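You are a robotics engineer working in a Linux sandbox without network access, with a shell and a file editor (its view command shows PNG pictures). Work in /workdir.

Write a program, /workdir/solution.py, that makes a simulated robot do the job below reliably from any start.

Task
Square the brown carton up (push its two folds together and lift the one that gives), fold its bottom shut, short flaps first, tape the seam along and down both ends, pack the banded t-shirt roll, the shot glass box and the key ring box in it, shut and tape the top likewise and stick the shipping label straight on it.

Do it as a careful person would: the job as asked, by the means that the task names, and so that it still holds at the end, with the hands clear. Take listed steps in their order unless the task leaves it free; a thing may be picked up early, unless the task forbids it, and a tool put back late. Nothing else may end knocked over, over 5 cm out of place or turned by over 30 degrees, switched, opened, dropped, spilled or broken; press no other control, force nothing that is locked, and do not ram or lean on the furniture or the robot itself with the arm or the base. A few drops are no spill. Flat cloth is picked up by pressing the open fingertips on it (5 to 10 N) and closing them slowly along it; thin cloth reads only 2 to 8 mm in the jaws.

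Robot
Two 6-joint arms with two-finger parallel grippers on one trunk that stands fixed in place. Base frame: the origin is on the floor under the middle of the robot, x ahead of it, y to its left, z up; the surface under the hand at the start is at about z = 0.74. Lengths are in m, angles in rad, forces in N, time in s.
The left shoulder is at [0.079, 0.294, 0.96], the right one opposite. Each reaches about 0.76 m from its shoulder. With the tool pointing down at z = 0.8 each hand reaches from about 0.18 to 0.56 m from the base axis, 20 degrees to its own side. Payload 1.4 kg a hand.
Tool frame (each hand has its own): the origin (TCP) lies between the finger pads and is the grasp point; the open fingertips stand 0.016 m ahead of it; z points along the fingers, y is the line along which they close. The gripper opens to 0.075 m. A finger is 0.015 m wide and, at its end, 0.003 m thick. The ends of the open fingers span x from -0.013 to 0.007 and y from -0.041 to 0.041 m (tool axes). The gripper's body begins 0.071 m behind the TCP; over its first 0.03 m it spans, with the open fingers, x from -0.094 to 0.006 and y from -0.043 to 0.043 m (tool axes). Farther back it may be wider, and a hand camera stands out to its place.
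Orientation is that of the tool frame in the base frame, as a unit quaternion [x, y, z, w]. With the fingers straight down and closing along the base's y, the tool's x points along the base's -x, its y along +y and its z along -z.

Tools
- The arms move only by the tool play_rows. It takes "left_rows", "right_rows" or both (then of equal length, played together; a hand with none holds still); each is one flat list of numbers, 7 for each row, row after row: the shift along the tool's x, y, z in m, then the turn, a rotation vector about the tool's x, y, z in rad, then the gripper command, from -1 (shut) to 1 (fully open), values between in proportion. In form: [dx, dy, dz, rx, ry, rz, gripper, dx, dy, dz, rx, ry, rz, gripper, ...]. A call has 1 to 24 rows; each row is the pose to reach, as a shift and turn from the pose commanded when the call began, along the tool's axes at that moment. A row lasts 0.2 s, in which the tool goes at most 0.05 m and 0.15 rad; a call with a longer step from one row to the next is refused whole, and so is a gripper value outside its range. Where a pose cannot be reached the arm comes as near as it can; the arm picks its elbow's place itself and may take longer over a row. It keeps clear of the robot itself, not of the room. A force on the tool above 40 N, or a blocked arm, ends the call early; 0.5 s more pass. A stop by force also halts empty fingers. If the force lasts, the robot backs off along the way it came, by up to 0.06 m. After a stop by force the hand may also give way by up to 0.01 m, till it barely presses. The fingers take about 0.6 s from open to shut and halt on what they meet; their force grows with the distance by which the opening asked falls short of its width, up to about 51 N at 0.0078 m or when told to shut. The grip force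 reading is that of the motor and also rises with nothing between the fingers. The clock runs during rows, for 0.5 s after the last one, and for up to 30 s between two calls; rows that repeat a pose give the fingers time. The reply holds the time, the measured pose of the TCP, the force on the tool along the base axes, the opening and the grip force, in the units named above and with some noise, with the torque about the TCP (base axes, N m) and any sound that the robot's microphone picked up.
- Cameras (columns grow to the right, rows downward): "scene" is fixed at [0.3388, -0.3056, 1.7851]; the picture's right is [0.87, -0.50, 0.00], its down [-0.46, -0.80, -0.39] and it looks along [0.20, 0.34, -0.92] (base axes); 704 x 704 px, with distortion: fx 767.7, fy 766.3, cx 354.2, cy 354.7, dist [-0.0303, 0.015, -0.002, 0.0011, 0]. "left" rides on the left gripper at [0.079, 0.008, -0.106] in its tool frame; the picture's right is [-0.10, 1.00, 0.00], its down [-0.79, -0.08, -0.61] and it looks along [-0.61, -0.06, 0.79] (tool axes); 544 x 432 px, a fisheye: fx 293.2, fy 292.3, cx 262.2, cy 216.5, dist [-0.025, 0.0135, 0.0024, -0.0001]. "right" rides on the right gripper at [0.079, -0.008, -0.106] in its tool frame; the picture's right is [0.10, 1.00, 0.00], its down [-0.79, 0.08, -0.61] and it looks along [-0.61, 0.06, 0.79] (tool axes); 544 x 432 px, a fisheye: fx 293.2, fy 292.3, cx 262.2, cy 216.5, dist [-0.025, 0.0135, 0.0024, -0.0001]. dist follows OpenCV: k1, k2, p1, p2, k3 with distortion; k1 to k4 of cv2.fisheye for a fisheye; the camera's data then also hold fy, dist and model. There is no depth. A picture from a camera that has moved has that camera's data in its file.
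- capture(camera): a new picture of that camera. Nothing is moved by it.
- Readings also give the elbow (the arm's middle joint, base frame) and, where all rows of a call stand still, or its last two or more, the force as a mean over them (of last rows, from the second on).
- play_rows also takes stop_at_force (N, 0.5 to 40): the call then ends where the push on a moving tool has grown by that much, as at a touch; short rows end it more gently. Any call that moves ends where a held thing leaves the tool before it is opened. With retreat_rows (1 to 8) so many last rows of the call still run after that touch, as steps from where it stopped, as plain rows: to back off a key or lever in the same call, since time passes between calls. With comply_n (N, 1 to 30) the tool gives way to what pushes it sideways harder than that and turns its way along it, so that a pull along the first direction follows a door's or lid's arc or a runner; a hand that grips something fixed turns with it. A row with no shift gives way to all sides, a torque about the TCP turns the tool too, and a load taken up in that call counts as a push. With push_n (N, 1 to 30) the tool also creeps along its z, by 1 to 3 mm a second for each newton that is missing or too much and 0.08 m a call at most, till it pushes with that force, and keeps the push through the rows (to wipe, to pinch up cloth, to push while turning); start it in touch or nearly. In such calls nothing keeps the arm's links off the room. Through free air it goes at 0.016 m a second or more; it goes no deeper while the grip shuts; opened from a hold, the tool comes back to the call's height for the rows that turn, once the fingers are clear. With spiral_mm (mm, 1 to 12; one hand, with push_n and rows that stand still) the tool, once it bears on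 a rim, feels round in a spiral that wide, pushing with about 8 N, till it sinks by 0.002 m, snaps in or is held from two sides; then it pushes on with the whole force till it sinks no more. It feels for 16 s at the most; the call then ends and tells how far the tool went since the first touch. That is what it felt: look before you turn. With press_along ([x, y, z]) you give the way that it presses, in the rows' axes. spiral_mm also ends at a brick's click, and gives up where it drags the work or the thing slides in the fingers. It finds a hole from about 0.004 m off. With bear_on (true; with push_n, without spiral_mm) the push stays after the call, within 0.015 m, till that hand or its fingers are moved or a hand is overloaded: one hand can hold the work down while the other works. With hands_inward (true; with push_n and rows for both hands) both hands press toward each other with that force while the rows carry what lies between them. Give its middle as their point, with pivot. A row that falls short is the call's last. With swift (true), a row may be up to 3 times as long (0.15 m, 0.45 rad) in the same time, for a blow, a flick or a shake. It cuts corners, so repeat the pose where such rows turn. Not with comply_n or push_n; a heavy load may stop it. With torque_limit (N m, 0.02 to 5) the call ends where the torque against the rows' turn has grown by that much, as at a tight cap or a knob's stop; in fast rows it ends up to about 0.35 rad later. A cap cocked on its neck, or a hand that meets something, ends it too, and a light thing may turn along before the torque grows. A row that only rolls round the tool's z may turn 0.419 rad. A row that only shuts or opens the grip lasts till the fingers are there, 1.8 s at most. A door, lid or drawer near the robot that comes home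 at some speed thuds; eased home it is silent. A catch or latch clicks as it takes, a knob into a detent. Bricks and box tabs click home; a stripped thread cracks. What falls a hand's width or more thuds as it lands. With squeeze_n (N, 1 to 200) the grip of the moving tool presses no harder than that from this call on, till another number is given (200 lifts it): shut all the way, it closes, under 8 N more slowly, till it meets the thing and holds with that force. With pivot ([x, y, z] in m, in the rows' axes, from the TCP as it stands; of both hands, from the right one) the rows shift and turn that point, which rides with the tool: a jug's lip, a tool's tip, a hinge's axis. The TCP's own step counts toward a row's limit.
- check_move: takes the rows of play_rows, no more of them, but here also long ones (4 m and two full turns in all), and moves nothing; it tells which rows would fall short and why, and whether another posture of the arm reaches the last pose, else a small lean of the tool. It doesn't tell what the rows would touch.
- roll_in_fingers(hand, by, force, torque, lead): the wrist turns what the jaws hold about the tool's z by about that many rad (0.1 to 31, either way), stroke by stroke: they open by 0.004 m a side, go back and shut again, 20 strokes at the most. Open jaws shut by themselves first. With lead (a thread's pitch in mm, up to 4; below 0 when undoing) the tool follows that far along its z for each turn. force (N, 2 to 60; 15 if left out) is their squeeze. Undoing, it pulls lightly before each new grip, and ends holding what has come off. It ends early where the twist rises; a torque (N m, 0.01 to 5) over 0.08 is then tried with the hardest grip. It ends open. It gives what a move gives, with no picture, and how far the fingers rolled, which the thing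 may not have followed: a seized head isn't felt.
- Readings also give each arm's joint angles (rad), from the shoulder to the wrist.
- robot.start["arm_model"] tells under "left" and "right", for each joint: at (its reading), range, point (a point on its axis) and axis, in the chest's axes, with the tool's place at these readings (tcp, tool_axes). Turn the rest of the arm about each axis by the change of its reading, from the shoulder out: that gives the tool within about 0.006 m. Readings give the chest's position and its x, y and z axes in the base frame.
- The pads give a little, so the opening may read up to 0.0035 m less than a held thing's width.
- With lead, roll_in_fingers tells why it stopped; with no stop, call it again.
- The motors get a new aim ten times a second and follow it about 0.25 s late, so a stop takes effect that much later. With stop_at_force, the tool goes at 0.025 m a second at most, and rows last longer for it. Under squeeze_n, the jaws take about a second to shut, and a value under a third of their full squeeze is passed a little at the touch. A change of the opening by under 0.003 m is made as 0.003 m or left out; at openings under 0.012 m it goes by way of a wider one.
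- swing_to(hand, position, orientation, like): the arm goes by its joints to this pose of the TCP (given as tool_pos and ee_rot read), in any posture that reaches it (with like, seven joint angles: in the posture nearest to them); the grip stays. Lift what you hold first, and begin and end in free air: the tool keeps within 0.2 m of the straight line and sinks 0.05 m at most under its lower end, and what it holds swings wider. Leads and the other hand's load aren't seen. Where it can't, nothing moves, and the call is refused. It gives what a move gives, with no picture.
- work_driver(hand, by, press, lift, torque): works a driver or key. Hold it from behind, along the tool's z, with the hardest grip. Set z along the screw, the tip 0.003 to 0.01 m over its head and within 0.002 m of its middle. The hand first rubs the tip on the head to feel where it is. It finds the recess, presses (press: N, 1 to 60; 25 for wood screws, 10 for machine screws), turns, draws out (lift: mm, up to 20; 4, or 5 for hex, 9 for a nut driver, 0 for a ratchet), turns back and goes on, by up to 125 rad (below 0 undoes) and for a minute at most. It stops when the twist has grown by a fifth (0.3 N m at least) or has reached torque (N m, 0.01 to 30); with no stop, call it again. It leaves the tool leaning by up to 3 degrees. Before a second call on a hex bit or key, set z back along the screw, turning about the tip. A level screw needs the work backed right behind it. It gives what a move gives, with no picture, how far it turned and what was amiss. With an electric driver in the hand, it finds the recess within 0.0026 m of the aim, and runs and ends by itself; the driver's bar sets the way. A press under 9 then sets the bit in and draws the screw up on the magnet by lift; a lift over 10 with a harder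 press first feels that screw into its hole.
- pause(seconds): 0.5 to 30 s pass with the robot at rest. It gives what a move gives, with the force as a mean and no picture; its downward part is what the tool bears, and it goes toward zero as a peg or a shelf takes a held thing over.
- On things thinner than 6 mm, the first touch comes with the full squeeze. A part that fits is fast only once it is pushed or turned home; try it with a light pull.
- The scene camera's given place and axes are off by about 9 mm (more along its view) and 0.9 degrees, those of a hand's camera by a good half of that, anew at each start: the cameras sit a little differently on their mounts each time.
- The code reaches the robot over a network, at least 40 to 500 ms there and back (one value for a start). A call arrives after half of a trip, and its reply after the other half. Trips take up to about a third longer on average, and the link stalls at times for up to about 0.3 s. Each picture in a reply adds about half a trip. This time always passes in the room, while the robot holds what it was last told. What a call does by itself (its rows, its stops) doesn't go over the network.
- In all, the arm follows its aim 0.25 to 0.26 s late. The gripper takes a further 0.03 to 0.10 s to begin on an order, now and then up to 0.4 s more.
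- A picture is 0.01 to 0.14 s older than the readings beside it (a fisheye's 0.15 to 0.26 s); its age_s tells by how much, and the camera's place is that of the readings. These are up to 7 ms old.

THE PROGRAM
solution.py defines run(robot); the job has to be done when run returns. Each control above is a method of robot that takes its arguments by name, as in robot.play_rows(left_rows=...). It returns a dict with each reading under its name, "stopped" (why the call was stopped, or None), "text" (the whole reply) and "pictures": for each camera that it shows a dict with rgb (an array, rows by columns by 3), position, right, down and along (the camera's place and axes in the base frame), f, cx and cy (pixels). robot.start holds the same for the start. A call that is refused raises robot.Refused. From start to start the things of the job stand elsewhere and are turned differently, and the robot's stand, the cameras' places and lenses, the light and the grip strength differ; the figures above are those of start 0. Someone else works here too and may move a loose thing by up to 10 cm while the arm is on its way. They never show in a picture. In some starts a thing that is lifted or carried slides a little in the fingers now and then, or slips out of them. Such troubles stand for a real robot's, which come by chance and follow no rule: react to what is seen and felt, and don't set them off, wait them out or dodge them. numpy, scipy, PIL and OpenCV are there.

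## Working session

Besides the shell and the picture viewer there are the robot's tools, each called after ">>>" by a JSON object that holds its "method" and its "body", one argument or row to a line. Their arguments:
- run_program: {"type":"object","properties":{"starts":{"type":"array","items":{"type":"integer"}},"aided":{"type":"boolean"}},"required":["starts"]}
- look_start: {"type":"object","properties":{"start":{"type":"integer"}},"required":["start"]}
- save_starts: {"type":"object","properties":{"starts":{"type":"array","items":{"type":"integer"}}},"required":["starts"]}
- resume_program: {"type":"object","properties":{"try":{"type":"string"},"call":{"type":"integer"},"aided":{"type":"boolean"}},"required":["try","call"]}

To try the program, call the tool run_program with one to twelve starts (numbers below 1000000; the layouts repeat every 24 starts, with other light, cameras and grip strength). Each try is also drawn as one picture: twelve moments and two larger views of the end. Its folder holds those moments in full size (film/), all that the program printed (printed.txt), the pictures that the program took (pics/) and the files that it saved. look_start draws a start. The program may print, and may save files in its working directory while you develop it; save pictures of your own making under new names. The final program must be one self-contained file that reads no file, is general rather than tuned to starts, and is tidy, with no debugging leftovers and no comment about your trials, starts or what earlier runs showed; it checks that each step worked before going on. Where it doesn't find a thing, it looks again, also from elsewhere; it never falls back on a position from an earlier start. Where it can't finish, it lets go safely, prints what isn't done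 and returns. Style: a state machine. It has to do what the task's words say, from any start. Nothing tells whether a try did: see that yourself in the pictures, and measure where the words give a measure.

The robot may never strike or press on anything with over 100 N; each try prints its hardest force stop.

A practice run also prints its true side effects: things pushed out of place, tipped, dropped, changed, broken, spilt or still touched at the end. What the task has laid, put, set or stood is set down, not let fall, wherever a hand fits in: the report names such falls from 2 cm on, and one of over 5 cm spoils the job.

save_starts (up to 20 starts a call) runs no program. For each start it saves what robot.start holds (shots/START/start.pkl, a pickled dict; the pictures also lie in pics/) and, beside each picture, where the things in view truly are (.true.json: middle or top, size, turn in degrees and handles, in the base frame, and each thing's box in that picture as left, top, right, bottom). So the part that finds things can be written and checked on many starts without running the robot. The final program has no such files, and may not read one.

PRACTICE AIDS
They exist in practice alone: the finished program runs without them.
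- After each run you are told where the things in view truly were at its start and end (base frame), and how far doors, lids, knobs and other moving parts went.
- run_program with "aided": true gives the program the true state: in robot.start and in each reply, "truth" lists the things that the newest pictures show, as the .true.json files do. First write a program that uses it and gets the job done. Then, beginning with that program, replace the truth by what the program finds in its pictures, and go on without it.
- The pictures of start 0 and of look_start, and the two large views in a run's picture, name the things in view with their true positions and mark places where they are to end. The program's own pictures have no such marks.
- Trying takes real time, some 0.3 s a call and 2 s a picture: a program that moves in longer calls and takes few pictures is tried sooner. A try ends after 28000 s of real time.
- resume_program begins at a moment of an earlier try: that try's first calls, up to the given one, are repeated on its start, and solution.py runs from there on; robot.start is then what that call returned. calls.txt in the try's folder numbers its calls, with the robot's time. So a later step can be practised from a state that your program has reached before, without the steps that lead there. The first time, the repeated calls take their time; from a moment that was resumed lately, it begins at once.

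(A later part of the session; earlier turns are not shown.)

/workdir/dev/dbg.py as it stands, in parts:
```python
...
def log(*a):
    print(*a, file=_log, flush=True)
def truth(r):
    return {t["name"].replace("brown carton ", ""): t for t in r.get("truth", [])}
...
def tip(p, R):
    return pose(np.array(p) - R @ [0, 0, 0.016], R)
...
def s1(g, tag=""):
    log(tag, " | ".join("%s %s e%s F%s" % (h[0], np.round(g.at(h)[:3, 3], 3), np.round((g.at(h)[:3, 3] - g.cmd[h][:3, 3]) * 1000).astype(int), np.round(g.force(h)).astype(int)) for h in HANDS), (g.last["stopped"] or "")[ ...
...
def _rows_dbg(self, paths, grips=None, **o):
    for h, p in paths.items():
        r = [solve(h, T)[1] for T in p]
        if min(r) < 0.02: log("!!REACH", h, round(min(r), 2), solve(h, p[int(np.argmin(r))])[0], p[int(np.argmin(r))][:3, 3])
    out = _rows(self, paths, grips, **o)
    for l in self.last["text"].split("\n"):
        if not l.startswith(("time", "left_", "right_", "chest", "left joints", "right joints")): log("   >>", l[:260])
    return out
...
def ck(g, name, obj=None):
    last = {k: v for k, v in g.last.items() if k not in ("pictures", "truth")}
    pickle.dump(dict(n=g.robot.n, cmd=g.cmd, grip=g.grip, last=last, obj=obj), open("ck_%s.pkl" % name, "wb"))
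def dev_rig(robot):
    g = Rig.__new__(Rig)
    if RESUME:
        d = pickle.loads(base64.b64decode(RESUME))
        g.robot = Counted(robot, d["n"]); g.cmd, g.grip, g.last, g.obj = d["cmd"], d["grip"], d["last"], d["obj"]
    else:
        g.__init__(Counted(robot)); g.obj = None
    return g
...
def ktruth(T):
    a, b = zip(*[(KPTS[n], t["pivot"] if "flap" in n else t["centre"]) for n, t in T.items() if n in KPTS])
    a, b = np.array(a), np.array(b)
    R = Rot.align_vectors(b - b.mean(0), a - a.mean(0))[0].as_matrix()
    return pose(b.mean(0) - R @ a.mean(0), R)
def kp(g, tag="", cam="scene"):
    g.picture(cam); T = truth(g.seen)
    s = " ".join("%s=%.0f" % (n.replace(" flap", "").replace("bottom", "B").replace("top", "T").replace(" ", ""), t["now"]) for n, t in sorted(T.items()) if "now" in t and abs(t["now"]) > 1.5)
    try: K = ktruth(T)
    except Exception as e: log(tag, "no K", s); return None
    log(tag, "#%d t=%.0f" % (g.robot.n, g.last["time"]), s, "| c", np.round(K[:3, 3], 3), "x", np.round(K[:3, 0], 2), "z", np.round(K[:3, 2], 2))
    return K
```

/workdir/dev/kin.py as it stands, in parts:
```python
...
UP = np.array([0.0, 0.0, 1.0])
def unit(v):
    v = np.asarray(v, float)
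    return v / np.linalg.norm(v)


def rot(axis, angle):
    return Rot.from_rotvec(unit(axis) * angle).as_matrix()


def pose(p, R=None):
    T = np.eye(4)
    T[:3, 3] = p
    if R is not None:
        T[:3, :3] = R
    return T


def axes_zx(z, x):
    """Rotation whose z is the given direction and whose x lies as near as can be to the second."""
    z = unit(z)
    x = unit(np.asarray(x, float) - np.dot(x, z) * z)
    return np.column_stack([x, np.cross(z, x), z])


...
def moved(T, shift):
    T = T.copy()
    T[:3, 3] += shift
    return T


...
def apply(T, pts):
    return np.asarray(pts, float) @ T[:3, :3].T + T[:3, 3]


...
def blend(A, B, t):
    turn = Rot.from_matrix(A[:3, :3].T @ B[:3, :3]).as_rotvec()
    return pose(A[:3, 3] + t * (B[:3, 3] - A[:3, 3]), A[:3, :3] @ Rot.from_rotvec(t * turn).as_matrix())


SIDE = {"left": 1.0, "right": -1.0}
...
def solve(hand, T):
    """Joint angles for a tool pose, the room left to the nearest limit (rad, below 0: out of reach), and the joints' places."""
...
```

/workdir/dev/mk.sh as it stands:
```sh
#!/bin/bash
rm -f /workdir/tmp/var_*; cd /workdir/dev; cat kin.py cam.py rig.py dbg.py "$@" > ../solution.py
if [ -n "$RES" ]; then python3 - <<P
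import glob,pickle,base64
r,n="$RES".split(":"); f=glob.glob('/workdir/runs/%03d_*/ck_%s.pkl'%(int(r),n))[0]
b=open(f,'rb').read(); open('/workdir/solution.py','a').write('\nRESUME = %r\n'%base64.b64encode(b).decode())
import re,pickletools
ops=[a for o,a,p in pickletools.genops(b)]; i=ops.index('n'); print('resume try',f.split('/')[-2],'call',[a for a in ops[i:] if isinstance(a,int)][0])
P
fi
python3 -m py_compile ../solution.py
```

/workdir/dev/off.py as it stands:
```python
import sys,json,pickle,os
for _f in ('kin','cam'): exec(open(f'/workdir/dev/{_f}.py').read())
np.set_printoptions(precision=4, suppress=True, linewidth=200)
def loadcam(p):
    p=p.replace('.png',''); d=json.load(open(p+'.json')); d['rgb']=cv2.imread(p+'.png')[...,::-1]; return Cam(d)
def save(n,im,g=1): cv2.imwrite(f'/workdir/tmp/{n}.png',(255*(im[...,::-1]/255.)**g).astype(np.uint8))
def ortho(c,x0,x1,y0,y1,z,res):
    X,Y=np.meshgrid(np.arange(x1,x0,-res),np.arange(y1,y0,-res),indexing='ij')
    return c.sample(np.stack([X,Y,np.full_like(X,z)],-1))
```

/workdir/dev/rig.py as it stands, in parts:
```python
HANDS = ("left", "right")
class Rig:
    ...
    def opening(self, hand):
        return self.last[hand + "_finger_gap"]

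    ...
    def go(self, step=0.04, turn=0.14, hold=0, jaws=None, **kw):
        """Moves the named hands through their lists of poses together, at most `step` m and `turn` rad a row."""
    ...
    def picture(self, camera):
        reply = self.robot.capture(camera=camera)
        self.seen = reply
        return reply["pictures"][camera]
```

```bash
cd /workdir; dev/show
```

```text
/workdir/runs/031_start14/
 #57 t=123 backwall=96 leftwall=84 rightwall=84 | c [0.503 0.032 0.818] x [-0.01  1.    0.03] z [1.   0.01 0.  ]
pre l [0.349 0.139 0.794] e[-5  1 -2] F[ 1 -2 -1] | r [ 0.353 -0.079  0.79 ] e[-2 -4 -6] F[ 0 -1 -3] 
 #59 t=126 backwall=97 leftwall=83 rightwall=83 | c [0.502 0.039 0.818] x [0.07 1.   0.03] z [ 1.   -0.07 -0.  ]
in l [0.39  0.141 0.792] e[-4  3 -4] F[-2  1  1] | r [ 0.393 -0.076  0.794] e[-2 -1 -2] F[-1  0  2] 
 #61 t=128 backwall=97 leftwall=83 rightwall=83 | c [0.512 0.04  0.818] x [0.02 1.   0.03] z [ 1.   -0.02  0.  ]
pinched l [0.392 0.141 0.794] e[-1  3 -2] F[-1 -1  0] | r [ 0.393 -0.075  0.794] e[-2  0 -2] F[0 0 1] 
0.0025 0.0024
 #63 t=132 backwall=89 leftwall=91 rightwall=91 | c [0.521 0.036 0.819] x [-0.05  1.   -0.01] z [1.   0.05 0.01]
mid l [0.3   0.147 0.953] e[-5  5 -6] F[-2  1 -3] | r [ 0.303 -0.092  0.953] e[-2 -2 -6] F[-2 -1 -1] 
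 #65 t=136 backwall=92 leftB=-9 leftwall=88 rightB=-3 rightwall=88 | c [0.412 0.027 0.882] x [-0.06  1.    0.  ] z [ 0.77  0.05 -0.64]
end l [0.278 0.149 1.002] e[17  3  0] F[4 0 7] | r [ 0.273 -0.106  1.   ] e[11  0 -1] F[-4 -2 -2] 
 #67 t=140 backwall=94 frontT=11 leftB=-15 leftwall=86 rightB=-8 rightwall=86 | c [0.334 0.017 0.879] x [-0.03  1.    0.01] z [ 0.32  0.02 -0.95]
down l [0.261 0.149 0.999] e[ 0  3 25] F[ 1  3 20] | r [ 0.255 -0.106  0.996] e[-6  0 22] F[ 4 -1 17] 
 #69 t=142 backwall=94 frontT=10 leftB=-17 leftwall=86 rightB=-7 rightwall=86 | c [0.322 0.016 0.881] x [-0.03  1.    0.01] z [ 0.4   0.02 -0.91]
stands #71 t=145 backwall=98 frontT=10 leftB=-5 leftT=-3 leftwall=82 rightwall=82 | c [0.322 0.007 0.881] x [-0.06  1.    0.02] z [ 0.44  0.05 -0.9 ]
71 145.5 s capture
```

```bash
cd /workdir; cat >> dev/kin.py <<'E'


HAND_BALLS = np.array([[-0.044, 0, -0.125, 0.071], [-0.044, 0, -0.085, 0.042], [0.085, 0, -0.11, 0.032], [0, 0, 0, 0.035]])


def reach(hand, T):
    """Room to the joints' limits (rad) or to the robot's own stand (0.1 for each cm), whichever is less."""
    _, room, (_, _, knuckle, wrist) = solve(hand, T)
    balls = np.vstack([np.column_stack([apply(T, HAND_BALLS[:, :3]), HAND_BALLS[:, 3]]), [*knuckle, 0.04], [*wrist, 0.04]])
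    x, y, z, r = balls.T
    bench = np.hypot(np.maximum(x - 0.16, 0), np.maximum(z - 0.841, 0)) - r
    block = np.sqrt(np.maximum(x - 0.098, 0) ** 2 + np.maximum(np.abs(np.abs(y) - 0.3) - 0.06, 0) ** 2 + np.maximum(z - 1.0, 0) ** 2) - r
    return min(room, 10 * min(bench.min(), block.min(), (x - r).min() - 0.06))
E
sed -i 's/r = \[solve(h, T)\[1\] for T in p\]/r = [reach(h, T) for T in p]/' dev/dbg.py
cat > tmp/cl4.py <<'E'
exec(open('dev/off.py').read())
def pin(c,p,th,psi,roll,y0,deep=0.03):
    # flap hinge at (-0.051,0,0.0767); p = tool pitch in the world, th = carton pitch
    T=pose([-0.074+deep,y0,0],rot(UP,np.radians(psi))@axes_zx([1,0,0],[0,roll,0]))
    H=pose(np.array(c)+rot([0,1,0],np.radians(th))@[-0.051,0,0.0767],rot([0,1,0],np.radians(p)))
    return H@T
for h in SIDE:
 for roll in (1,-1):
  for psi in (0,20,40):
    ps=-psi*SIDE[h]
    print(h,roll,psi,'start',' '.join('%5.2f'%reach(h,pin([0.48,0.07,0.818],p,0,ps,roll,0)) for p in (0,10,20,30,40)),'| mid %.2f'%reach(h,pin([0.43,0.05,0.9],60,45,ps,roll,0)),'| end',' / '.join(' '.join('%5.2f'%reach(h,pin([x,0.05,0.885],p,85,ps,roll,0)) for p in (90,100,110)) for x in (0.28,0.34,0.40)))
E
python3 tmp/cl4.py
```

```text
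left 1 0 start -0.14  0.45  0.61  0.74  0.88 | mid 0.42 | end  0.02 -0.25 -0.56 / -0.23 -0.44 -0.70 / -0.46 -0.87 -1.26
left 1 20 start -0.34  0.12  0.41  0.52  0.68 | mid 0.75 | end  0.35  0.12 -0.14 /  0.22 -0.13 -0.42 / -0.17 -0.47 -0.89
left 1 40 start -0.50 -0.09  0.26  0.36  0.50 | mid 0.99 | end  0.66  0.45  0.23 /  0.54  0.28 -0.03 /  0.37 -0.10 -0.42
left -1 0 start -0.43  0.16  0.13  0.03 -0.03 | mid -0.07 | end -0.13 -0.07 -0.31 / -0.04 -0.28 -0.60 / -0.27 -0.45 -0.83
left -1 20 start -0.52 -0.07  0.25  0.21  0.16 | mid 0.08 | end -0.02  0.02  0.03 /  0.06  0.09 -0.18 /  0.11 -0.20 -0.45
left -1 40 start -0.44 -0.10  0.28  0.30  0.26 | mid 0.16 | end  0.03  0.05  0.08 /  0.10  0.12  0.14 /  0.15  0.17 -0.09
right 1 0 start  0.02  0.15 -0.09 -0.23 -0.30 | mid -0.26 | end -0.32 -0.32 -0.55 / -0.33 -0.43 -0.77 / -0.53 -0.94 -1.33
right 1 20 start -0.10  0.28  0.16  0.03 -0.06 | mid -0.11 | end -0.25 -0.22 -0.17 / -0.16 -0.13 -0.36 / -0.09 -0.33 -0.72
right 1 40 start -0.12  0.15  0.25  0.14  0.05 | mid -0.04 | end -0.26 -0.27 -0.25 / -0.17 -0.17 -0.16 / -0.10 -0.10 -0.13
right -1 0 start  0.23  0.38  0.48  0.63  0.78 | mid -0.10 | end -0.31 -0.60 -0.89 / -0.69 -1.04 -1.37 / -1.14 -1.52 -1.88
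right -1 20 start  0.09  0.50  0.82  0.93  1.07 | mid 0.60 | end  0.24 -0.12 -0.31 / -0.09 -0.46 -0.83 / -0.56 -0.98 -1.38
right -1 40 start -0.05  0.25  0.57  0.80  0.91 | mid 1.03 | end  0.73  0.53  0.31 /  0.58  0.22 -0.15 /  0.08 -0.35 -0.75
```

```bash
cd /workdir; cat > dev/e17.py <<'E'
def level(K):
    return pose(K[:3, 3], rot(UP, np.arctan2(K[1, 0], K[0, 0]) - np.pi / 2))
GRIP = pose([-0.044, 0.0, 0], rot(UP, np.radians(-35)) @ axes_zx([1, 0, 0], [0, 1, 0]))
def hold(H, p): return H @ pose([0, 0, 0], rot([0, 1, 0], np.radians(p))) @ GRIP
def stand(g, K, E):
    H = level(K) @ pose([-0.051, 0, 0.0767])
    g.go(left=[hold(moved(H, [-0.07, 0.03, 0.05]), 40), hold(moved(H, [-0.06, 0, 0]), 25)], jaws={"left": 0.075}); s1(g, "pre")
    g.go(left=hold(H, 25), step=0.015); kp(g, "in")
    g.go(jaws={"left": 0}, hold=4); log(g.opening("left")); kp(g, "shut")
    T = E @ pose([0.0767, 0, 0.051])
    g.go(left=[hold(moved(blend(H, T, 0.3), [-0.01, 0, 0.05]), 50), hold(moved(blend(H, T, 0.8), [-0.05, 0, 0.075]), 80)], turn=0.09); s1(g, "mid"); kp(g)
    g.go(left=hold(moved(T, [-0.065, 0, 0.06]), 105), turn=0.09); s1(g, "hang"); kp(g)
    g.go(left=[hold(moved(T, [-0.05, 0, 0.03]), 108), hold(moved(T, [-0.02, 0, 0.012]), 105), hold(T, 95)], step=0.015, turn=0.06); s1(g, "down"); kp(g)
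    g.go(jaws={"left": 0.04}, hold=3); g.go(left=moved(g.cmd["left"], [-0.01, 0.03, 0.055])); return kp(g, "stands")
def run(robot):
    g = dev_rig(robot); K = kp(g)
    g.go(**{h: [moved(g.cmd[h], [-0.02, 0, 0]), moved(g.cmd[h], [-0.02, SIDE[h] * 0.08, 0.05])] for h in HANDS})
    g.go(right=pose([0.3, -0.3, 0.95], axes_zx([0, 0, -1], [-1, 0, 0])), left=hold(pose([0.35, 0.2, 0.97]), 50)); K = kp(g)
    K = stand(g, K, pose([0.33, 0.05, 0.865])); ck(g, "up", K)
E
RES=29:pinched dev/mk.sh e17.py
```

```text
resume try 029_start14 call 56
```

>>> {"method": "resume_program", "body": {
  "try": "029_start14",
  "call": 56,
  "aided": true
}}

```text
start 14: the program ran to its end; ended at 152 s after 18 calls; force stops 0; side effects: none; picture: runs/032_start14/film.png
truly, at the start (base frame, m): banded t-shirt roll middle [0.453, 0.375, 0.76], turned 15.0 degrees; brown carton inside top [0.418, 0.173, 0.818], turned -88.0 degrees; shot glass box middle [0.525, -0.192, 0.762], turned -73.0 degrees; key ring box middle [0.381, -0.274, 0.753], turned 40.0 degrees; shipping label middle [0.641, -0.197, 0.815], turned -86.0 degrees; brown carton left bottom flap middle [0.377, 0.202, 0.748], turned to 0.0 degrees (shut 90.0, open 0.0); brown carton front bottom flap middle [0.374, 0.172, 0.742], turned to 0.0 degrees (shut 90.0, open 0.0); brown carton left wall middle [0.462, 0.205, 0.748], turned to 2.0 degrees (shut 90.0, open 0.0); silicone wrap middle [0.472, -0.398, 0.772], turned -90.0 degrees; silicone wrap middle [0.472, -0.315, 0.772], turned -90.0 degrees; brown carton back bottom flap middle [0.38, 0.022, 0.751], turned to 0.0 degrees (shut 90.0, open 0.0); brown carton left top flap middle [0.547, 0.208, 0.748], turned to 0.0 degrees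 (shut 90.0, open 0.0); brown carton front top flap middle [0.552, 0.178, 0.742], turned to 0.0 degrees (shut 90.0, open 0.0); brown carton right bottom flap middle [0.385, -0.008, 0.744], turned to -0.0 degrees (shut 90.0, open 0.0); brown carton back wall middle [0.468, 0.025, 0.751], turned to 178.0 degrees (shut 90.0, open 0.0); silicone wrap middle [0.555, -0.398, 0.772], turned -90.0 degrees
truly, at the end (base frame, m): brown carton middle [0.192, 0.042, 0.866], turned -75.0 degrees; banded t-shirt roll middle [0.27, 0.389, 0.76], turned 0.0 degrees; brown carton inside top [0.266, 0.062, 0.911], turned -75.0 degrees; shot glass box middle [0.253, -0.342, 0.762], turned -179.0 degrees; key ring box middle [0.248, -0.418, 0.753], turned 1.0 degrees; shipping label middle [0.641, -0.197, 0.815], turned -86.0 degrees; brown carton back bottom flap middle [0.343, 0.039, 0.955], turned to 3.4 degrees (shut 90.0, open 0.0); brown carton back wall middle [0.345, 0.04, 0.866], turned to 106.0 degrees (shut 90.0, open 0.0); brown carton right bottom flap middle [0.295, -0.063, 0.951], turned to -1.2 degrees (shut 90.0, open 0.0); brown carton left bottom flap middle [0.242, 0.144, 0.951], turned to 1.4 degrees (shut 90.0, open 0.0); brown carton front bottom flap middle [0.192, 0.042, 0.955], turned to 0.0 degrees (shut 90.0, open 0.0); brown carton right wall middle [0.295, -0.062, 0.866], turned to 74.0 degrees (shut 90.0, open 0.0); brown carton left wall middle [0.242, 0.145, 0.866], turned to 74.0 degrees (shut 90.0, open 0.0); brown carton back top flap middle [0.344, 0.04, 0.778], turned to 1.2 degrees (shut 90.0, open 0.0); silicone wrap middle [0.472, -0.315, 0.772], turned -90.0 degrees; silicone wrap middle [0.472, -0.398, 0.772], turned -90.0 degrees
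truly, parts that move: brown carton left bottom flap turns from 90 (shut) to 0 (open) degrees: 0 at the start, 0 to 1.5 on the way, 1.4 at the end; brown carton front bottom flap turns from 90 (shut) to 0 (open) degrees: 0 at the start, 0 to 0.1 on the way, 0 at the end; brown carton left wall turns from 90 (shut) to 0 (open) degrees: 2 at the start, 2 to 83.5 on the way, 74 at the end; brown carton back bottom flap turns from 90 (shut) to 0 (open) degrees: 0 at the start, -15 to 18.5 on the way, 3.4 at the end; brown carton left top flap turns from 90 (shut) to 0 (open) degrees: 0 at the start, 0 to 0 on the way, 0 at the end; brown carton front top flap turns from 90 (shut) to 0 (open) degrees: 0 at the start, 0 to 1 on the way, 1 at the end; brown carton right bottom flap turns from 90 (shut) to 0 (open) degrees: -0 at the start, -2.8 to 1.4 on the way, -1.2 at the end; brown carton back wall turns from 90 (shut) to 0 (open) degrees: 178 at the start, 96.5 to 178 on the way, 106 at the end
```

```bash
cd /workdir; dev/show
```

```text
/workdir/runs/032_start14/
 #57 t=123 backwall=96 leftwall=84 rightwall=84 | c [0.503 0.032 0.818] x [-0.    1.    0.03] z [1. 0. 0.]
 #60 t=130 backwall=96 leftwall=84 rightwall=84 | c [0.504 0.032 0.818] x [-0.    1.    0.04] z [1. 0. 0.]
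pre l [0.351 0.032 0.909] e[-2  1 -4] F[0 2 2] | r [ 0.297 -0.3    0.951] e[-3  0  1] F[-1  0  0] 
in #63 t=134 backwall=96 leftwall=84 rightwall=84 | c [0.503 0.031 0.818] x [0.   1.   0.03] z [ 1. -0. -0.]
0.0026
shut #65 t=137 backB=-15 backwall=99 leftwall=81 rightwall=81 | c [0.509 0.031 0.826] x [0.01 1.   0.02] z [ 1.   -0.01 -0.09]
mid l [0.355 0.047 1.021] e[-3  1 -9] F[-4  3 -5] | r [ 0.297 -0.3    0.951] e[-3  0  1] F[ 0  1 -1] 
 #67 t=141 backB=-4 backwall=108 leftwall=72 rightwall=72 | c [0.31  0.054 0.887] x [0.08 1.   0.01] z [ 0.28 -0.01 -0.96]
hang l [0.353 0.05  1.012] e[ 0  0 -6] F[-4  1 -3] | r [ 0.298 -0.3    0.951] e[-3  0  1] F[-1  0  0] 
 #69 t=144 backB=-4 backwall=108 leftwall=72 rightwall=72 | c [0.257 0.058 0.899] x [ 0.09  1.   -0.02] z [-0.12 -0.01 -0.99]
down l [0.407 0.051 0.969] e[-4  1  9] F[ 7 -4  8] | r [ 0.298 -0.3    0.951] e[-3  0  1] F[-1  0  0] 
 #71 t=147 backB=18 backT=10 backwall=107 leftwall=73 rightB=-3 rightwall=73 | c [0.314 0.059 0.88 ] x [ 0.06  1.   -0.04] z [-0.37 -0.01 -0.93]
stands #74 t=151 backB=3 backwall=106 leftwall=74 rightwall=74 | c [0.27  0.04  0.866] x [-0.16  0.99 -0.01] z [ 0.01 -0.01 -1.  ]
74 151.7 s capture
```

```bash
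cd /workdir
cat > dev/e18.py <<'E'
def level(K):
    return pose(K[:3, 3], rot(UP, np.arctan2(K[1, 0], K[0, 0]) - np.pi / 2))
def both(seq): return {h: [s[h] for s in seq] for h in HANDS}
GRIP = pose([-0.044, 0.0, 0], rot(UP, np.radians(-35)) @ axes_zx([1, 0, 0], [0, 1, 0]))
def hold(H, p): return H @ pose([0, 0, 0], rot([0, 1, 0], np.radians(p))) @ GRIP
def stand(g, K, E):
    H = level(K) @ pose([-0.051, 0, 0.0767])
    g.go(left=[hold(moved(H, [-0.07, 0.03, 0.05]), 40), hold(moved(H, [-0.06, 0, 0]), 17)], jaws={"left": 0.075}); s1(g, "pre")
    g.go(left=hold(H, 17), step=0.015)
    g.go(jaws={"left": 0}, hold=4); log(g.opening("left")); kp(g, "shut")
    T = E @ pose([0.0767, 0, 0.051])
    g.go(left=hold(moved(H, [0, 0, 0.07]), 20)); kp(g, "lift")
    g.go(left=[hold(moved(blend(H, T, 0.6), [-0.03, 0, 0.09]), 60), hold(moved(T, [0, 0, 0.035]), 96)], turn=0.09); s1(g, "hang"); kp(g)
    g.go(left=hold(moved(T, [0, 0, 0.002]), 96), step=0.012); s1(g, "down"); kp(g)
    g.go(jaws={"left": 0.04}, hold=3); g.go(left=moved(g.cmd["left"], [-0.0, 0.03, 0.065])); return kp(g, "stands")
def push(F, half, hz, a, r, lean=25):
    """fingertips on both flaps of a pair (hinges at y=+-half) folded by a degrees"""
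    a = np.radians(a); o = {}
    for h in HANDS:
        s = SIDE[h]; R = axes_zx([0, -s * np.sin(np.radians(lean)), -np.cos(np.radians(lean))], [0, s, 0])
        o[h] = F @ tip([0, s * (half - r * np.sin(a) + 0.01 * np.cos(a)), hz + r * np.cos(a) + 0.004 * np.sin(a)], R)
    return o
def run(robot):
    g = dev_rig(robot); K = kp(g)
    g.go(**{h: [moved(g.cmd[h], [-0.02, 0, 0]), moved(g.cmd[h], [-0.02, SIDE[h] * 0.08, 0.05])] for h in HANDS})
    g.go(right=pose([0.3, -0.3, 0.95], axes_zx([0, 0, -1], [-1, 0, 0])), left=hold(pose([0.35, 0.2, 0.97]), 50)); K = kp(g)
    K = stand(g, K, pose([0.35, 0.03, 0.865])); ck(g, "up", K)
    F = level(K); P = lambda a, r=0.055: push(F, 0.107, 0.047, a, r, 35)
    pre = {h: moved(T, [0, SIDE[h] * 0.02, 0.06]) for h, T in P(-10).items()}
    g.go(**both([pre, P(-25)]), jaws={"left": 0, "right": 0}); s1(g, "pre")
    for a0, a1 in ((-20, 45), (50, 90), (95, 135)):
        g.go(**both([P(a) for a in range(a0, a1 + 1, 5)])); s1(g, a1); kp(g)
    g.go(**both([P(a) for a in range(130, 39, -10)])); kp(g, "off"); ck(g, "short", K)
E
RES=29:pinched dev/mk.sh e18.py
```

```text
resume try 029_start14 call 56
```

>>> {"method": "resume_program", "body": {
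  "try": "029_start14",
  "call": 56,
  "aided": true
}}

```text
start 14: the program ran to its end; ended at 169 s after 26 calls; force stops 0; side effects: carton back bottom is still touched; carton front bottom is still touched; picture: runs/033_start14/film.png
truly, at the start (base frame, m): banded t-shirt roll middle [0.453, 0.375, 0.76], turned 15.0 degrees; brown carton inside top [0.418, 0.173, 0.818], turned -88.0 degrees; shot glass box middle [0.525, -0.192, 0.762], turned -73.0 degrees; key ring box middle [0.381, -0.274, 0.753], turned 40.0 degrees; shipping label middle [0.641, -0.197, 0.815], turned -86.0 degrees; brown carton left bottom flap middle [0.377, 0.202, 0.748], turned to 0.0 degrees (shut 90.0, open 0.0); brown carton front bottom flap middle [0.374, 0.172, 0.742], turned to 0.0 degrees (shut 90.0, open 0.0); brown carton left wall middle [0.462, 0.205, 0.748], turned to 2.0 degrees (shut 90.0, open 0.0); silicone wrap middle [0.472, -0.398, 0.772], turned -90.0 degrees; silicone wrap middle [0.472, -0.315, 0.772], turned -90.0 degrees; brown carton back bottom flap middle [0.38, 0.022, 0.751], turned to 0.0 degrees (shut 90.0, open 0.0); brown carton left top flap middle [0.547, 0.208, 0.748], turned to 0.0 degrees (shut 90.0, open 0.0); brown carton front top flap middle [0.552, 0.178, 0.742], turned to 0.0 degrees (shut 90.0, open 0.0); brown carton right bottom flap middle [0.385, -0.008, 0.744], turned to -0.0 degrees (shut 90.0, open 0.0); brown carton back wall middle [0.468, 0.025, 0.751], turned to 178.0 degrees (shut 90.0, open 0.0); silicone wrap middle [0.555, -0.398, 0.772], turned -90.0 degrees
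truly, at the end (base frame, m): brown carton middle [0.271, 0.034, 0.868], turned -40.0 degrees; banded t-shirt roll middle [0.27, 0.389, 0.76], turned 0.0 degrees; brown carton inside top [0.319, 0.089, 0.918], turned -40.0 degrees; shot glass box middle [0.253, -0.342, 0.762], turned -179.0 degrees; key ring box middle [0.248, -0.418, 0.753], turned 1.0 degrees; shipping label middle [0.641, -0.197, 0.815], turned -86.0 degrees; brown carton left bottom flap middle [0.264, 0.096, 0.957], turned to 1.5 degrees (shut 90.0, open 0.0); brown carton right bottom flap middle [0.424, -0.042, 0.953], turned to 1.4 degrees (shut 90.0, open 0.0); brown carton back bottom flap middle [0.42, 0.026, 0.962], turned to -0.3 degrees (shut 90.0, open 0.0); brown carton front bottom flap middle [0.268, 0.028, 0.956], turned to -0.6 degrees (shut 90.0, open 0.0); brown carton left wall middle [0.267, 0.103, 0.872], turned to 38.3 degrees (shut 90.0, open 0.0); brown carton right wall middle [0.427, -0.037, 0.869], turned to 38.3 degrees (shut 90.0, open 0.0); brown carton back wall middle [0.423, 0.031, 0.873], turned to 141.7 degrees (shut 90.0, open 0.0); brown carton left top flap middle [0.27, 0.108, 0.787], turned to 0.0 degrees (shut 90.0, open 0.0); brown carton right top flap middle [0.43, -0.032, 0.784], turned to -0.0 degrees (shut 90.0, open 0.0); brown carton back top flap middle [0.427, 0.038, 0.784], turned to -0.9 degrees (shut 90.0, open 0.0)
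truly, parts that move: brown carton left bottom flap turns from 90 (shut) to 0 (open) degrees: 0 at the start, 0 to 12.2 on the way, 1.5 at the end; brown carton front bottom flap turns from 90 (shut) to 0 (open) degrees: 0 at the start, -11.8 to 0.1 on the way, -0.6 at the end; brown carton left wall turns from 90 (shut) to 0 (open) degrees: 2 at the start, 2 to 83.5 on the way, 38.3 at the end; brown carton back bottom flap turns from 90 (shut) to 0 (open) degrees: 0 at the start, -12.8 to 2.5 on the way, -0.3 at the end; brown carton left top flap turns from 90 (shut) to 0 (open) degrees: 0 at the start, 0 to 0 on the way, 0 at the end; brown carton front top flap turns from 90 (shut) to 0 (open) degrees: 0 at the start, -5.8 to 1.4 on the way, -5.8 at the end; brown carton right bottom flap turns from 90 (shut) to 0 (open) degrees: -0 at the start, -0 to 6.8 on the way, 1.4 at the end; brown carton back wall turns from 90 (shut) to 0 (open) degrees: 178 at the start, 96.5 to 178 on the way, 141.7 at the end
```

```bash
cd /workdir; dev/show
```

```text
/workdir/runs/033_start14/
 #57 t=123 backwall=96 leftwall=84 rightwall=84 | c [0.503 0.032 0.818] x [-0.    1.    0.03] z [1. 0. 0.]
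 #60 t=130 backwall=96 leftwall=84 rightwall=84 | c [0.504 0.032 0.818] x [-0.    1.    0.04] z [1. 0. 0.]
pre l [0.349 0.033 0.902] e[-2  1 -6] F[0 2 2] | r [ 0.298 -0.3    0.951] e[-2  0  1] F[1 1 0] 
0.0026
shut #64 t=137 backB=-9 backwall=97 leftwall=83 rightwall=83 | c [0.503 0.031 0.824] x [0.01 1.   0.02] z [ 1.   -0.01 -0.07]
lift #66 t=139 backwall=97 leftwall=83 rightwall=83 | c [0.478 0.032 0.863] x [0.02 1.   0.04] z [ 0.94 -0.   -0.34]
hang l [0.429 0.031 0.988] e[-3  1 -6] F[-2  0 -2] | r [ 0.298 -0.3    0.951] e[-2  0  1] F[0 0 0] 
 #68 t=144 backB=-2 backwall=98 leftwall=82 rightwall=82 | c [0.346 0.026 0.874] x [ 0.04  1.   -0.  ] z [-0.01 -0.   -1.  ]
down l [0.435 0.03  0.979] e[ 4  0 18] F[ 5 -2 11] | r [ 0.298 -0.3    0.951] e[-2  0  1] F[-1  0  0] 
 #70 t=146 backB=2 backT=2 backwall=98 leftwall=82 rightwall=82 | c [0.355 0.026 0.87 ] x [ 0.03  1.   -0.01] z [-0.05 -0.01 -1.  ]
stands #73 t=150 backT=2 backwall=98 leftwall=82 rightwall=82 | c [0.348 0.026 0.866] x [ 0.03  1.   -0.  ] z [-0.01 -0.   -1.  ]
pre l [0.352 0.176 0.974] e[-1  2 -1] F[4 0 2] | r [ 0.341 -0.122  0.976] e[-2  0  2] F[3 0 3] 
45 l [0.35  0.116 0.97 ] e[0 6 1] F[1 3 3] | r [ 0.346 -0.063  0.969] e[ 1 -4  1] F[-2 -3  1] 
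 #76 t=158 backB=-3 backwall=136 frontB=-3 leftB=6 leftwall=44 rightB=6 rightwall=44 | c [0.332 0.025 0.866] x [-0.29  0.96 -0.03] z [-0.02 -0.04 -1.  ]
90 l [0.353 0.091 0.947] e[ 3  4 17] F[-2  6  8] | r [ 0.357 -0.036  0.943] e[11 -1 13] F[ 3 -2  6] 
 #78 t=161 backB=-7 backwall=162 frontB=-6 leftB=7 leftwall=18 rightB=7 rightwall=18 | c [0.349 0.02  0.867] x [-0.29  0.96 -0.06] z [-0.06 -0.09 -0.99]
135 l [0.354 0.088 0.92 ] e[ 4 -8 29] F[-3  6 13] | r [ 0.369 -0.034  0.92 ] e[24 11 30] F[-2 -4  9] 
 #80 t=165 backB=-13 backT=-2 backwall=168 frontB=-12 frontT=-6 leftB=12 leftwall=12 rightB=7 rightwall=12 | c [0.359 0.032 0.867] x [-0.13  0.99  0.05] z [ 0.09  0.06 -0.99]
off #82 t=168 backwall=142 leftwall=38 rightwall=38 | c [0.348 0.029 0.87 ] x [-0.57  0.82 -0.  ] z [ 0.03  0.01 -1.  ]
82 168.7 s capture
```

```bash
cd /workdir
cat > dev/e19.py <<'E'
def flapframe(T, name):
    """origin on the hinge's middle, x outward, z up"""
    t = T[name]; K = ktruth(T); a = np.array(t["axis"]); a[2] = 0; o = unit(np.cross(a, UP))
    if o @ (np.array(t["pivot"]) - K[:3, 3]) < 0: o = -o
    return pose(t["pivot"], axes_zx(UP, o))
DOWN = axes_zx([0, 0, -1], [1, 0, 0])
def plough(g, h, name, deep=0.035):
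    g.picture("scene"); F = flapframe(truth(g.seen), name); P = lambda d, z: F @ tip([-d, 0, z], DOWN)
    g.go(**{h: [P(-0.025, 0.12), P(-0.025, 0.065)]}, jaws={h: 0.075})
    for d, z in ((-0.02, 0.04), (-0.005, 0.03), (0.015, 0.028), (0.04, 0.015), (0.042, -0.005), (0.042, -deep)):
        g.go(**{h: P(d, z)}, step=0.008); s1(g, (d, z)); kp(g, "    ")
    g.go(**{h: [P(0.04, 0.12), P(-0.1, 0.14)]}); kp(g, "off")
def run(robot):
    g = dev_rig(robot); K = g.obj
    g.go(left=pose([0.33, 0.3, 1.0], axes_zx([0, 0, -1], [-1, 1, 0])))
    plough(g, "right", "right bottom flap"); ck(g, "one")
    g.go(right=pose([0.3, -0.3, 1.0], axes_zx([0, 0, -1], [-1, -1, 0])))
    plough(g, "left", "left bottom flap"); ck(g, "short")
E
RES=33:up dev/mk.sh e19.py
```

```text
resume try 033_start14 call 73
```

>>> {"method": "resume_program", "body": {
  "try": "033_start14",
  "call": 73,
  "aided": true
}}

```text
start 14: the program ran to its end; ended at 195 s after 34 calls; force stops 0; side effects: none; picture: runs/034_start14/film.png
truly, at the start (base frame, m): banded t-shirt roll middle [0.453, 0.375, 0.76], turned 15.0 degrees; brown carton inside top [0.418, 0.173, 0.818], turned -88.0 degrees; shot glass box middle [0.525, -0.192, 0.762], turned -73.0 degrees; key ring box middle [0.381, -0.274, 0.753], turned 40.0 degrees; shipping label middle [0.641, -0.197, 0.815], turned -86.0 degrees; brown carton left bottom flap middle [0.377, 0.202, 0.748], turned to 0.0 degrees (shut 90.0, open 0.0); brown carton front bottom flap middle [0.374, 0.172, 0.742], turned to 0.0 degrees (shut 90.0, open 0.0); brown carton left wall middle [0.462, 0.205, 0.748], turned to 2.0 degrees (shut 90.0, open 0.0); silicone wrap middle [0.472, -0.398, 0.772], turned -90.0 degrees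; silicone wrap middle [0.472, -0.315, 0.772], turned -90.0 degrees; brown carton back bottom flap middle [0.38, 0.022, 0.751], turned to 0.0 degrees (shut 90.0, open 0.0); brown carton left top flap middle [0.547, 0.208, 0.748], turned to 0.0 degrees (shut 90.0, open 0.0); brown carton front top flap middle [0.552, 0.178, 0.742], turned to 0.0 degrees (shut 90.0, open 0.0); brown carton right bottom flap middle [0.385, -0.008, 0.744], turned to -0.0 degrees (shut 90.0, open 0.0); brown carton back wall middle [0.468, 0.025, 0.751], turned to 178.0 degrees (shut 90.0, open 0.0); silicone wrap middle [0.555, -0.398, 0.772], turned -90.0 degrees
truly, at the end (base frame, m): brown carton middle [0.278, 0.022, 0.866], turned -85.0 degrees; banded t-shirt roll middle [0.27, 0.389, 0.76], turned 0.0 degrees; brown carton inside top [0.354, 0.029, 0.911], turned -85.0 degrees; shot glass box middle [0.253, -0.342, 0.762], turned -179.0 degrees; key ring box middle [0.248, -0.418, 0.753], turned 1.0 degrees; shipping label middle [0.641, -0.197, 0.815], turned -86.0 degrees; brown carton left bottom flap middle [0.345, 0.114, 0.949], turned to 21.5 degrees (shut 90.0, open 0.0); brown carton left wall middle [0.345, 0.128, 0.866], turned to 83.7 degrees (shut 90.0, open 0.0); brown carton back bottom flap middle [0.432, 0.02, 0.955], turned to -1.4 degrees (shut 90.0, open 0.0); brown carton front bottom flap middle [0.277, 0.022, 0.955], turned to -1.4 degrees (shut 90.0, open 0.0); brown carton back wall middle [0.431, 0.02, 0.866], turned to 96.3 degrees (shut 90.0, open 0.0); brown carton right bottom flap middle [0.365, -0.071, 0.949], turned to 22.1 degrees (shut 90.0, open 0.0); brown carton left top flap middle [0.345, 0.128, 0.782], turned to 0.0 degrees (shut 90.0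, open 0.0); brown carton right wall middle [0.364, -0.085, 0.866], turned to 83.7 degrees (shut 90.0, open 0.0); silicone wrap middle [0.472, -0.315, 0.772], turned -90.0 degrees; brown carton back top flap middle [0.431, 0.02, 0.778], turned to 1.1 degrees (shut 90.0, open 0.0)
truly, parts that move: brown carton left bottom flap turns from 90 (shut) to 0 (open) degrees: 0 at the start, 0 to 44 on the way, 21.5 at the end; brown carton front bottom flap turns from 90 (shut) to 0 (open) degrees: 0 at the start, -3.4 to 0.1 on the way, -1.4 at the end; brown carton left wall turns from 90 (shut) to 0 (open) degrees: 2 at the start, 2 to 84.4 on the way, 83.7 at the end; brown carton back bottom flap turns from 90 (shut) to 0 (open) degrees: 0 at the start, -9.4 to 2.5 on the way, -1.4 at the end; brown carton left top flap turns from 90 (shut) to 0 (open) degrees: 0 at the start, 0 to 0 on the way, 0 at the end; brown carton front top flap turns from 90 (shut) to 0 (open) degrees: 0 at the start, 0 to 1.4 on the way, 1 at the end; brown carton right bottom flap turns from 90 (shut) to 0 (open) degrees: -0 at the start, -0 to 44.2 on the way, 22.1 at the end; brown carton back wall turns from 90 (shut) to 0 (open) degrees: 178 at the start, 95.6 to 178 on the way, 96.3 at the end
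```

```bash
cd /workdir; dev/show
```

```text
/workdir/runs/034_start14/
!!REACH right -0.18 [ 0.6844  0.4837  0.9387  1.7193  1.5708 -0.7558] [ 0.3457 -0.1058  1.049 ]
   >> right hand out of reach, approached as far as the arm can: row 9 (row 9: joint 4 at its end (1 is at the shoulder); short by 0.02 m and 0.122 rad)
(-0.02, 0.04) l [0.329 0.297 1.   ] e[-1 -3  0] F[ 2 -1  2] | r [ 0.344 -0.106  0.977] e[-3 -5  8] F[-5 -6 -1] 
     #78 t=159 backT=2 backwall=98 leftwall=82 rightB=4 rightwall=82 | c [0.349 0.026 0.866] x [ 0.04  1.   -0.  ] z [ 0.01 -0.   -1.  ]
(-0.005, 0.03) l [0.329 0.297 1.   ] e[-1 -3  0] F[1 0 1] | r [ 0.344 -0.094  0.974] e[-4 -8 14] F[-5 -6  2] 
     #80 t=161 backwall=98 leftwall=82 rightB=14 rightwall=82 | c [0.349 0.026 0.866] x [ 0.04  1.   -0.  ] z [ 0.01 -0.   -1.  ]
(0.015, 0.028) l [0.329 0.297 1.   ] e[-1 -3  0] F[2 0 0] | r [ 0.346 -0.078  0.968] e[ -5 -12  11] F[-6 -8  2] 
     #82 t=164 backB=-2 backwall=99 leftwall=81 rightB=27 rightwall=81 | c [0.349 0.027 0.866] x [ 0.04  1.   -0.  ] z [ 0.01 -0.   -1.  ]
(0.04, 0.015) l [0.329 0.297 1.   ] e[-1 -3  0] F[1 0 1] | r [ 0.35  -0.052  0.956] e[ -4 -10  12] F[-6 -7  0] 
     #84 t=166 backB=-3 backT=2 backwall=97 leftwall=83 rightB=42 rightwall=83 | c [0.352 0.04  0.866] x [ 0.03  1.   -0.  ] z [ 0. -0. -1.]
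(0.042, -0.005) l [0.329 0.297 1.   ] e[-1 -3  0] F[ 1 -1  0] | r [ 0.353 -0.042  0.938] e[-1 -3 14] F[2 0 7] 
     #86 t=168 backB=-3 backT=2 backwall=97 leftwall=83 rightB=42 rightwall=83 | c [0.357 0.065 0.866] x [ 0.06  1.   -0.  ] z [ 0. -0. -1.]
(0.042, -0.035) l [0.329 0.297 1.   ] e[-1 -3  0] F[ 1  0 -1] | r [ 0.351 -0.044  0.929] e[-4 -5 35] F[ 4  3 17] 
     #88 t=170 backB=-2 backwall=96 leftwall=84 rightB=44 rightwall=84 | c [0.357 0.069 0.866] x [0.06 1.   0.  ] z [ 0.01  0.   -1.  ]
!!REACH right -0.48 [ 0.7893  0.8891  0.2402  2.0123  1.5708 -0.6509] [ 0.3542 -0.0413  1.049 ]
   >> right hand out of reach, approached as far as the arm can: row 3 (row 3: joint 4 at its end (1 is at the shoulder); short by 0.031 m and 0.0 rad)
off #90 t=173 backwall=96 leftwall=84 rightB=22 rightwall=84 | c [0.359 0.088 0.866] x [ 0.06  1.   -0.  ] z [ 0. -0. -1.]
!!REACH left -0.09 [ 0.3892  0.2379  1.2806  1.6231  1.5708 -1.3122] [0.3653 0.2208 1.049 ]
   >> left hand out of reach, approached as far as the arm can: row 5 (row 5: joint 4 at its end (1 is at the shoulder); short by 0.007 m and 0.052 rad)
(-0.02, 0.04) l [0.363 0.22  0.988] e[-2  4 19] F[ 2  0 12] | r [ 0.302 -0.297  0.998] e[ 2  3 -2] F[ 0  0 -1] 
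     #95 t=181 backwall=96 leftB=3 leftwall=84 rightB=22 rightwall=84 | c [0.358 0.089 0.866] x [0.07 1.   0.  ] z [-0.  0. -1.]
(-0.005, 0.03) l [0.362 0.206 0.983] e[-1  5 24] F[ 0  0 12] | r [ 0.302 -0.297  0.998] e[ 2  3 -2] F[1 0 0] 
     #97 t=183 backwall=96 leftB=16 leftwall=84 rightB=22 rightwall=84 | c [0.358 0.089 0.866] x [0.07 1.   0.  ] z [-0.  0. -1.]
(0.015, 0.028) l [0.36  0.187 0.97 ] e[ 0  6 13] F[-1  1  6] | r [ 0.302 -0.297  0.998] e[ 2  3 -2] F[1 1 0] 
     #99 t=185 backwall=96 leftB=35 leftwall=84 rightB=22 rightwall=84 | c [0.359 0.089 0.866] x [ 0.06  1.   -0.  ] z [ 0. -0. -1.]
(0.04, 0.015) l [0.36  0.161 0.951] e[3 4 7] F[1 0 4] | r [ 0.302 -0.297  0.998] e[ 2  3 -2] F[1 1 0] 
     #101 t=188 backwall=96 leftB=31 leftwall=84 rightB=22 rightwall=84 | c [0.359 0.042 0.866] x [-0.02  1.   -0.  ] z [ 0. -0. -1.]
(0.042, -0.005) l [0.358 0.155 0.937] e[ 2  1 13] F[2 3 8] | r [ 0.302 -0.297  0.998] e[ 2  3 -2] F[1 1 1] 
     #103 t=190 backwall=97 frontB=-3 leftB=42 leftwall=83 rightB=22 rightwall=83 | c [0.359 0.041 0.866] x [-0.01  1.    0.  ] z [ 0.  0. -1.]
(0.042, -0.035) l [0.358 0.156 0.929] e[ 1  2 35] F[ 3 -1 21] | r [ 0.302 -0.297  0.998] e[ 2  3 -2] F[0 0 0] 
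     #105 t=192 backwall=97 frontB=-3 leftB=44 leftwall=83 rightB=22 rightwall=83 | c [0.358 0.037 0.866] x [-0.01  1.   -0.  ] z [ 0. -0. -1.]
!!REACH left -0.17 [ 0.1555  0.222   1.2166  1.703   1.5708 -1.5459] [0.375  0.2951 1.069 ]
   >> left hand out of reach, approached as far as the arm can: row 4 (row 4: joint 4 at its end (1 is at the shoulder); short by 0.031 m and 0.0 rad)
off #107 t=195 backwall=96 leftB=22 leftwall=84 rightB=22 rightwall=84 | c [0.354 0.021 0.866] x [-0.05  1.    0.  ] z [-0.  0. -1.]
107 195.0 s capture
```

```bash
cd /workdir; cat > dev/e20.py <<'E'
def level(K):
    return pose(K[:3, 3], rot(UP, np.arctan2(K[1, 0], K[0, 0]) - np.pi / 2))
def both(seq): return {h: [s[h] for s in seq] for h in HANDS}
def push(F, half, hz, a, r, lean=35, fwd=0):
    """fingertips on both flaps of a pair (hinges at y=+-half) folded by a degrees"""
    a = np.radians(a); o = {}
    for h in HANDS:
        s = SIDE[h]; R = axes_zx([fwd, -s * np.sin(np.radians(lean)), -np.cos(np.radians(lean))], [0, s, 0])
        o[h] = F @ tip([0, s * (half - r * np.sin(a) + 0.012 * np.cos(a)), hz + r * np.cos(a) + 0.004 * np.sin(a)], R)
    return o
def run(robot):
    g = dev_rig(robot); K = g.obj
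    F = level(K); P = lambda a, r=0.052: push(F, 0.107, 0.047, a, r, 35)
    pre = {h: moved(T, [0, SIDE[h] * 0.04, 0.04]) for h, T in P(-10).items()}
    g.go(**both([pre, P(-25)]), jaws={"left": 0.075, "right": 0.075}); s1(g, "pre")
    for a0, a1 in ((-20, 20), (25, 50), (55, 90), (95, 120)):
        g.go(**both([P(a) for a in range(a0, a1 + 1, 5)])); s1(g, a1); kp(g)
    g.go(**both([P(a) for a in range(110, 59, -10)])); kp(g, "off"); ck(g, "s120", K)
    g.go(**both([P(a) for a in range(70, 151, 5)])); s1(g, 150); kp(g)
    g.go(**both([P(a) for a in range(140, 59, -10)])); K = kp(g, "off"); ck(g, "short", K)
E
RES=33:up dev/mk.sh e20.py
```

```text
resume try 033_start14 call 73
```

>>> {"method": "resume_program", "body": {
  "try": "033_start14",
  "call": 73,
  "aided": true
}}

```text
start 14: the program ran to its end; ended at 178 s after 15 calls; force stops 0; side effects: carton is still touched; carton back bottom is still touched; carton left bottom is still touched; carton right bottom is still touched; carton front bottom is still touched; picture: runs/035_start14/film.png
truly, at the start (base frame, m): banded t-shirt roll middle [0.453, 0.375, 0.76], turned 15.0 degrees; brown carton inside top [0.418, 0.173, 0.818], turned -88.0 degrees; shot glass box middle [0.525, -0.192, 0.762], turned -73.0 degrees; key ring box middle [0.381, -0.274, 0.753], turned 40.0 degrees; shipping label middle [0.641, -0.197, 0.815], turned -86.0 degrees; brown carton left bottom flap middle [0.377, 0.202, 0.748], turned to 0.0 degrees (shut 90.0, open 0.0); brown carton front bottom flap middle [0.374, 0.172, 0.742], turned to 0.0 degrees (shut 90.0, open 0.0); brown carton left wall middle [0.462, 0.205, 0.748], turned to 2.0 degrees (shut 90.0, open 0.0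); silicone wrap middle [0.472, -0.398, 0.772], turned -90.0 degrees; silicone wrap middle [0.472, -0.315, 0.772], turned -90.0 degrees; brown carton back bottom flap middle [0.38, 0.022, 0.751], turned to 0.0 degrees (shut 90.0, open 0.0); brown carton left top flap middle [0.547, 0.208, 0.748], turned to 0.0 degrees (shut 90.0, open 0.0); brown carton front top flap middle [0.552, 0.178, 0.742], turned to 0.0 degrees (shut 90.0, open 0.0); brown carton right bottom flap middle [0.385, -0.008, 0.744], turned to -0.0 degrees (shut 90.0, open 0.0); brown carton back wall middle [0.468, 0.025, 0.751], turned to 178.0 degrees (shut 90.0, open 0.0); silicone wrap middle [0.555, -0.398, 0.772], turned -90.0 degrees
truly, at the end (base frame, m): brown carton middle [0.242, 0.045, 0.87], turned -39.0 degrees; banded t-shirt roll middle [0.27, 0.389, 0.76], turned 0.0 degrees; brown carton inside top [0.285, 0.103, 0.922], turned -39.0 degrees; shot glass box middle [0.253, -0.342, 0.762], turned -179.0 degrees; key ring box middle [0.248, -0.418, 0.753], turned 1.0 degrees; shipping label middle [0.641, -0.197, 0.815], turned -86.0 degrees; brown carton right bottom flap middle [0.39, -0.033, 0.966], turned to 4.3 degrees (shut 90.0, open 0.0); brown carton right wall middle [0.399, -0.031, 0.882], turned to 30.7 degrees (shut 90.0, open 0.0); brown carton back bottom flap middle [0.384, 0.024, 0.972], turned to -2.3 degrees (shut 90.0, open 0.0); brown carton back wall middle [0.392, 0.028, 0.884], turned to 149.3 degrees (shut 90.0, open 0.0); brown carton left bottom flap middle [0.226, 0.095, 0.956], turned to 7.2 degrees (shut 90.0, open 0.0); brown carton left wall middle [0.235, 0.104, 0.872], turned to 30.7 degrees (shut 90.0, open 0.0); brown carton front bottom flap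 middle [0.228, 0.034, 0.956], turned to -12.5 degrees (shut 90.0, open 0.0); brown carton right top flap middle [0.407, -0.026, 0.797], turned to -0.0 degrees (shut 90.0, open 0.0); brown carton back top flap middle [0.402, 0.033, 0.796], turned to -1.2 degrees (shut 90.0, open 0.0); brown carton left top flap middle [0.244, 0.109, 0.788], turned to -1.4 degrees (shut 90.0, open 0.0)
truly, parts that move: brown carton left bottom flap turns from 90 (shut) to 0 (open) degrees: 0 at the start, 0 to 15.3 on the way, 7.2 at the end; brown carton front bottom flap turns from 90 (shut) to 0 (open) degrees: 0 at the start, -27.3 to 0.1 on the way, -12.5 at the end; brown carton left wall turns from 90 (shut) to 0 (open) degrees: 2 at the start, 2 to 81.7 on the way, 30.7 at the end; brown carton back bottom flap turns from 90 (shut) to 0 (open) degrees: 0 at the start, -5.5 to 0.3 on the way, -2.3 at the end; brown carton left top flap turns from 90 (shut) to 0 (open) degrees: 0 at the start, -1.4 to 0 on the way, -1.4 at the end; brown carton front top flap turns from 90 (shut) to 0 (open) degrees: 0 at the start, -4.8 to 2.5 on the way, -0.1 at the end; brown carton right bottom flap turns from 90 (shut) to 0 (open) degrees: -0 at the start, -0 to 7.2 on the way, 4.3 at the end; brown carton back wall turns from 90 (shut) to 0 (open) degrees: 178 at the start, 98.3 to 178 on the way, 149.3 at the end
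```

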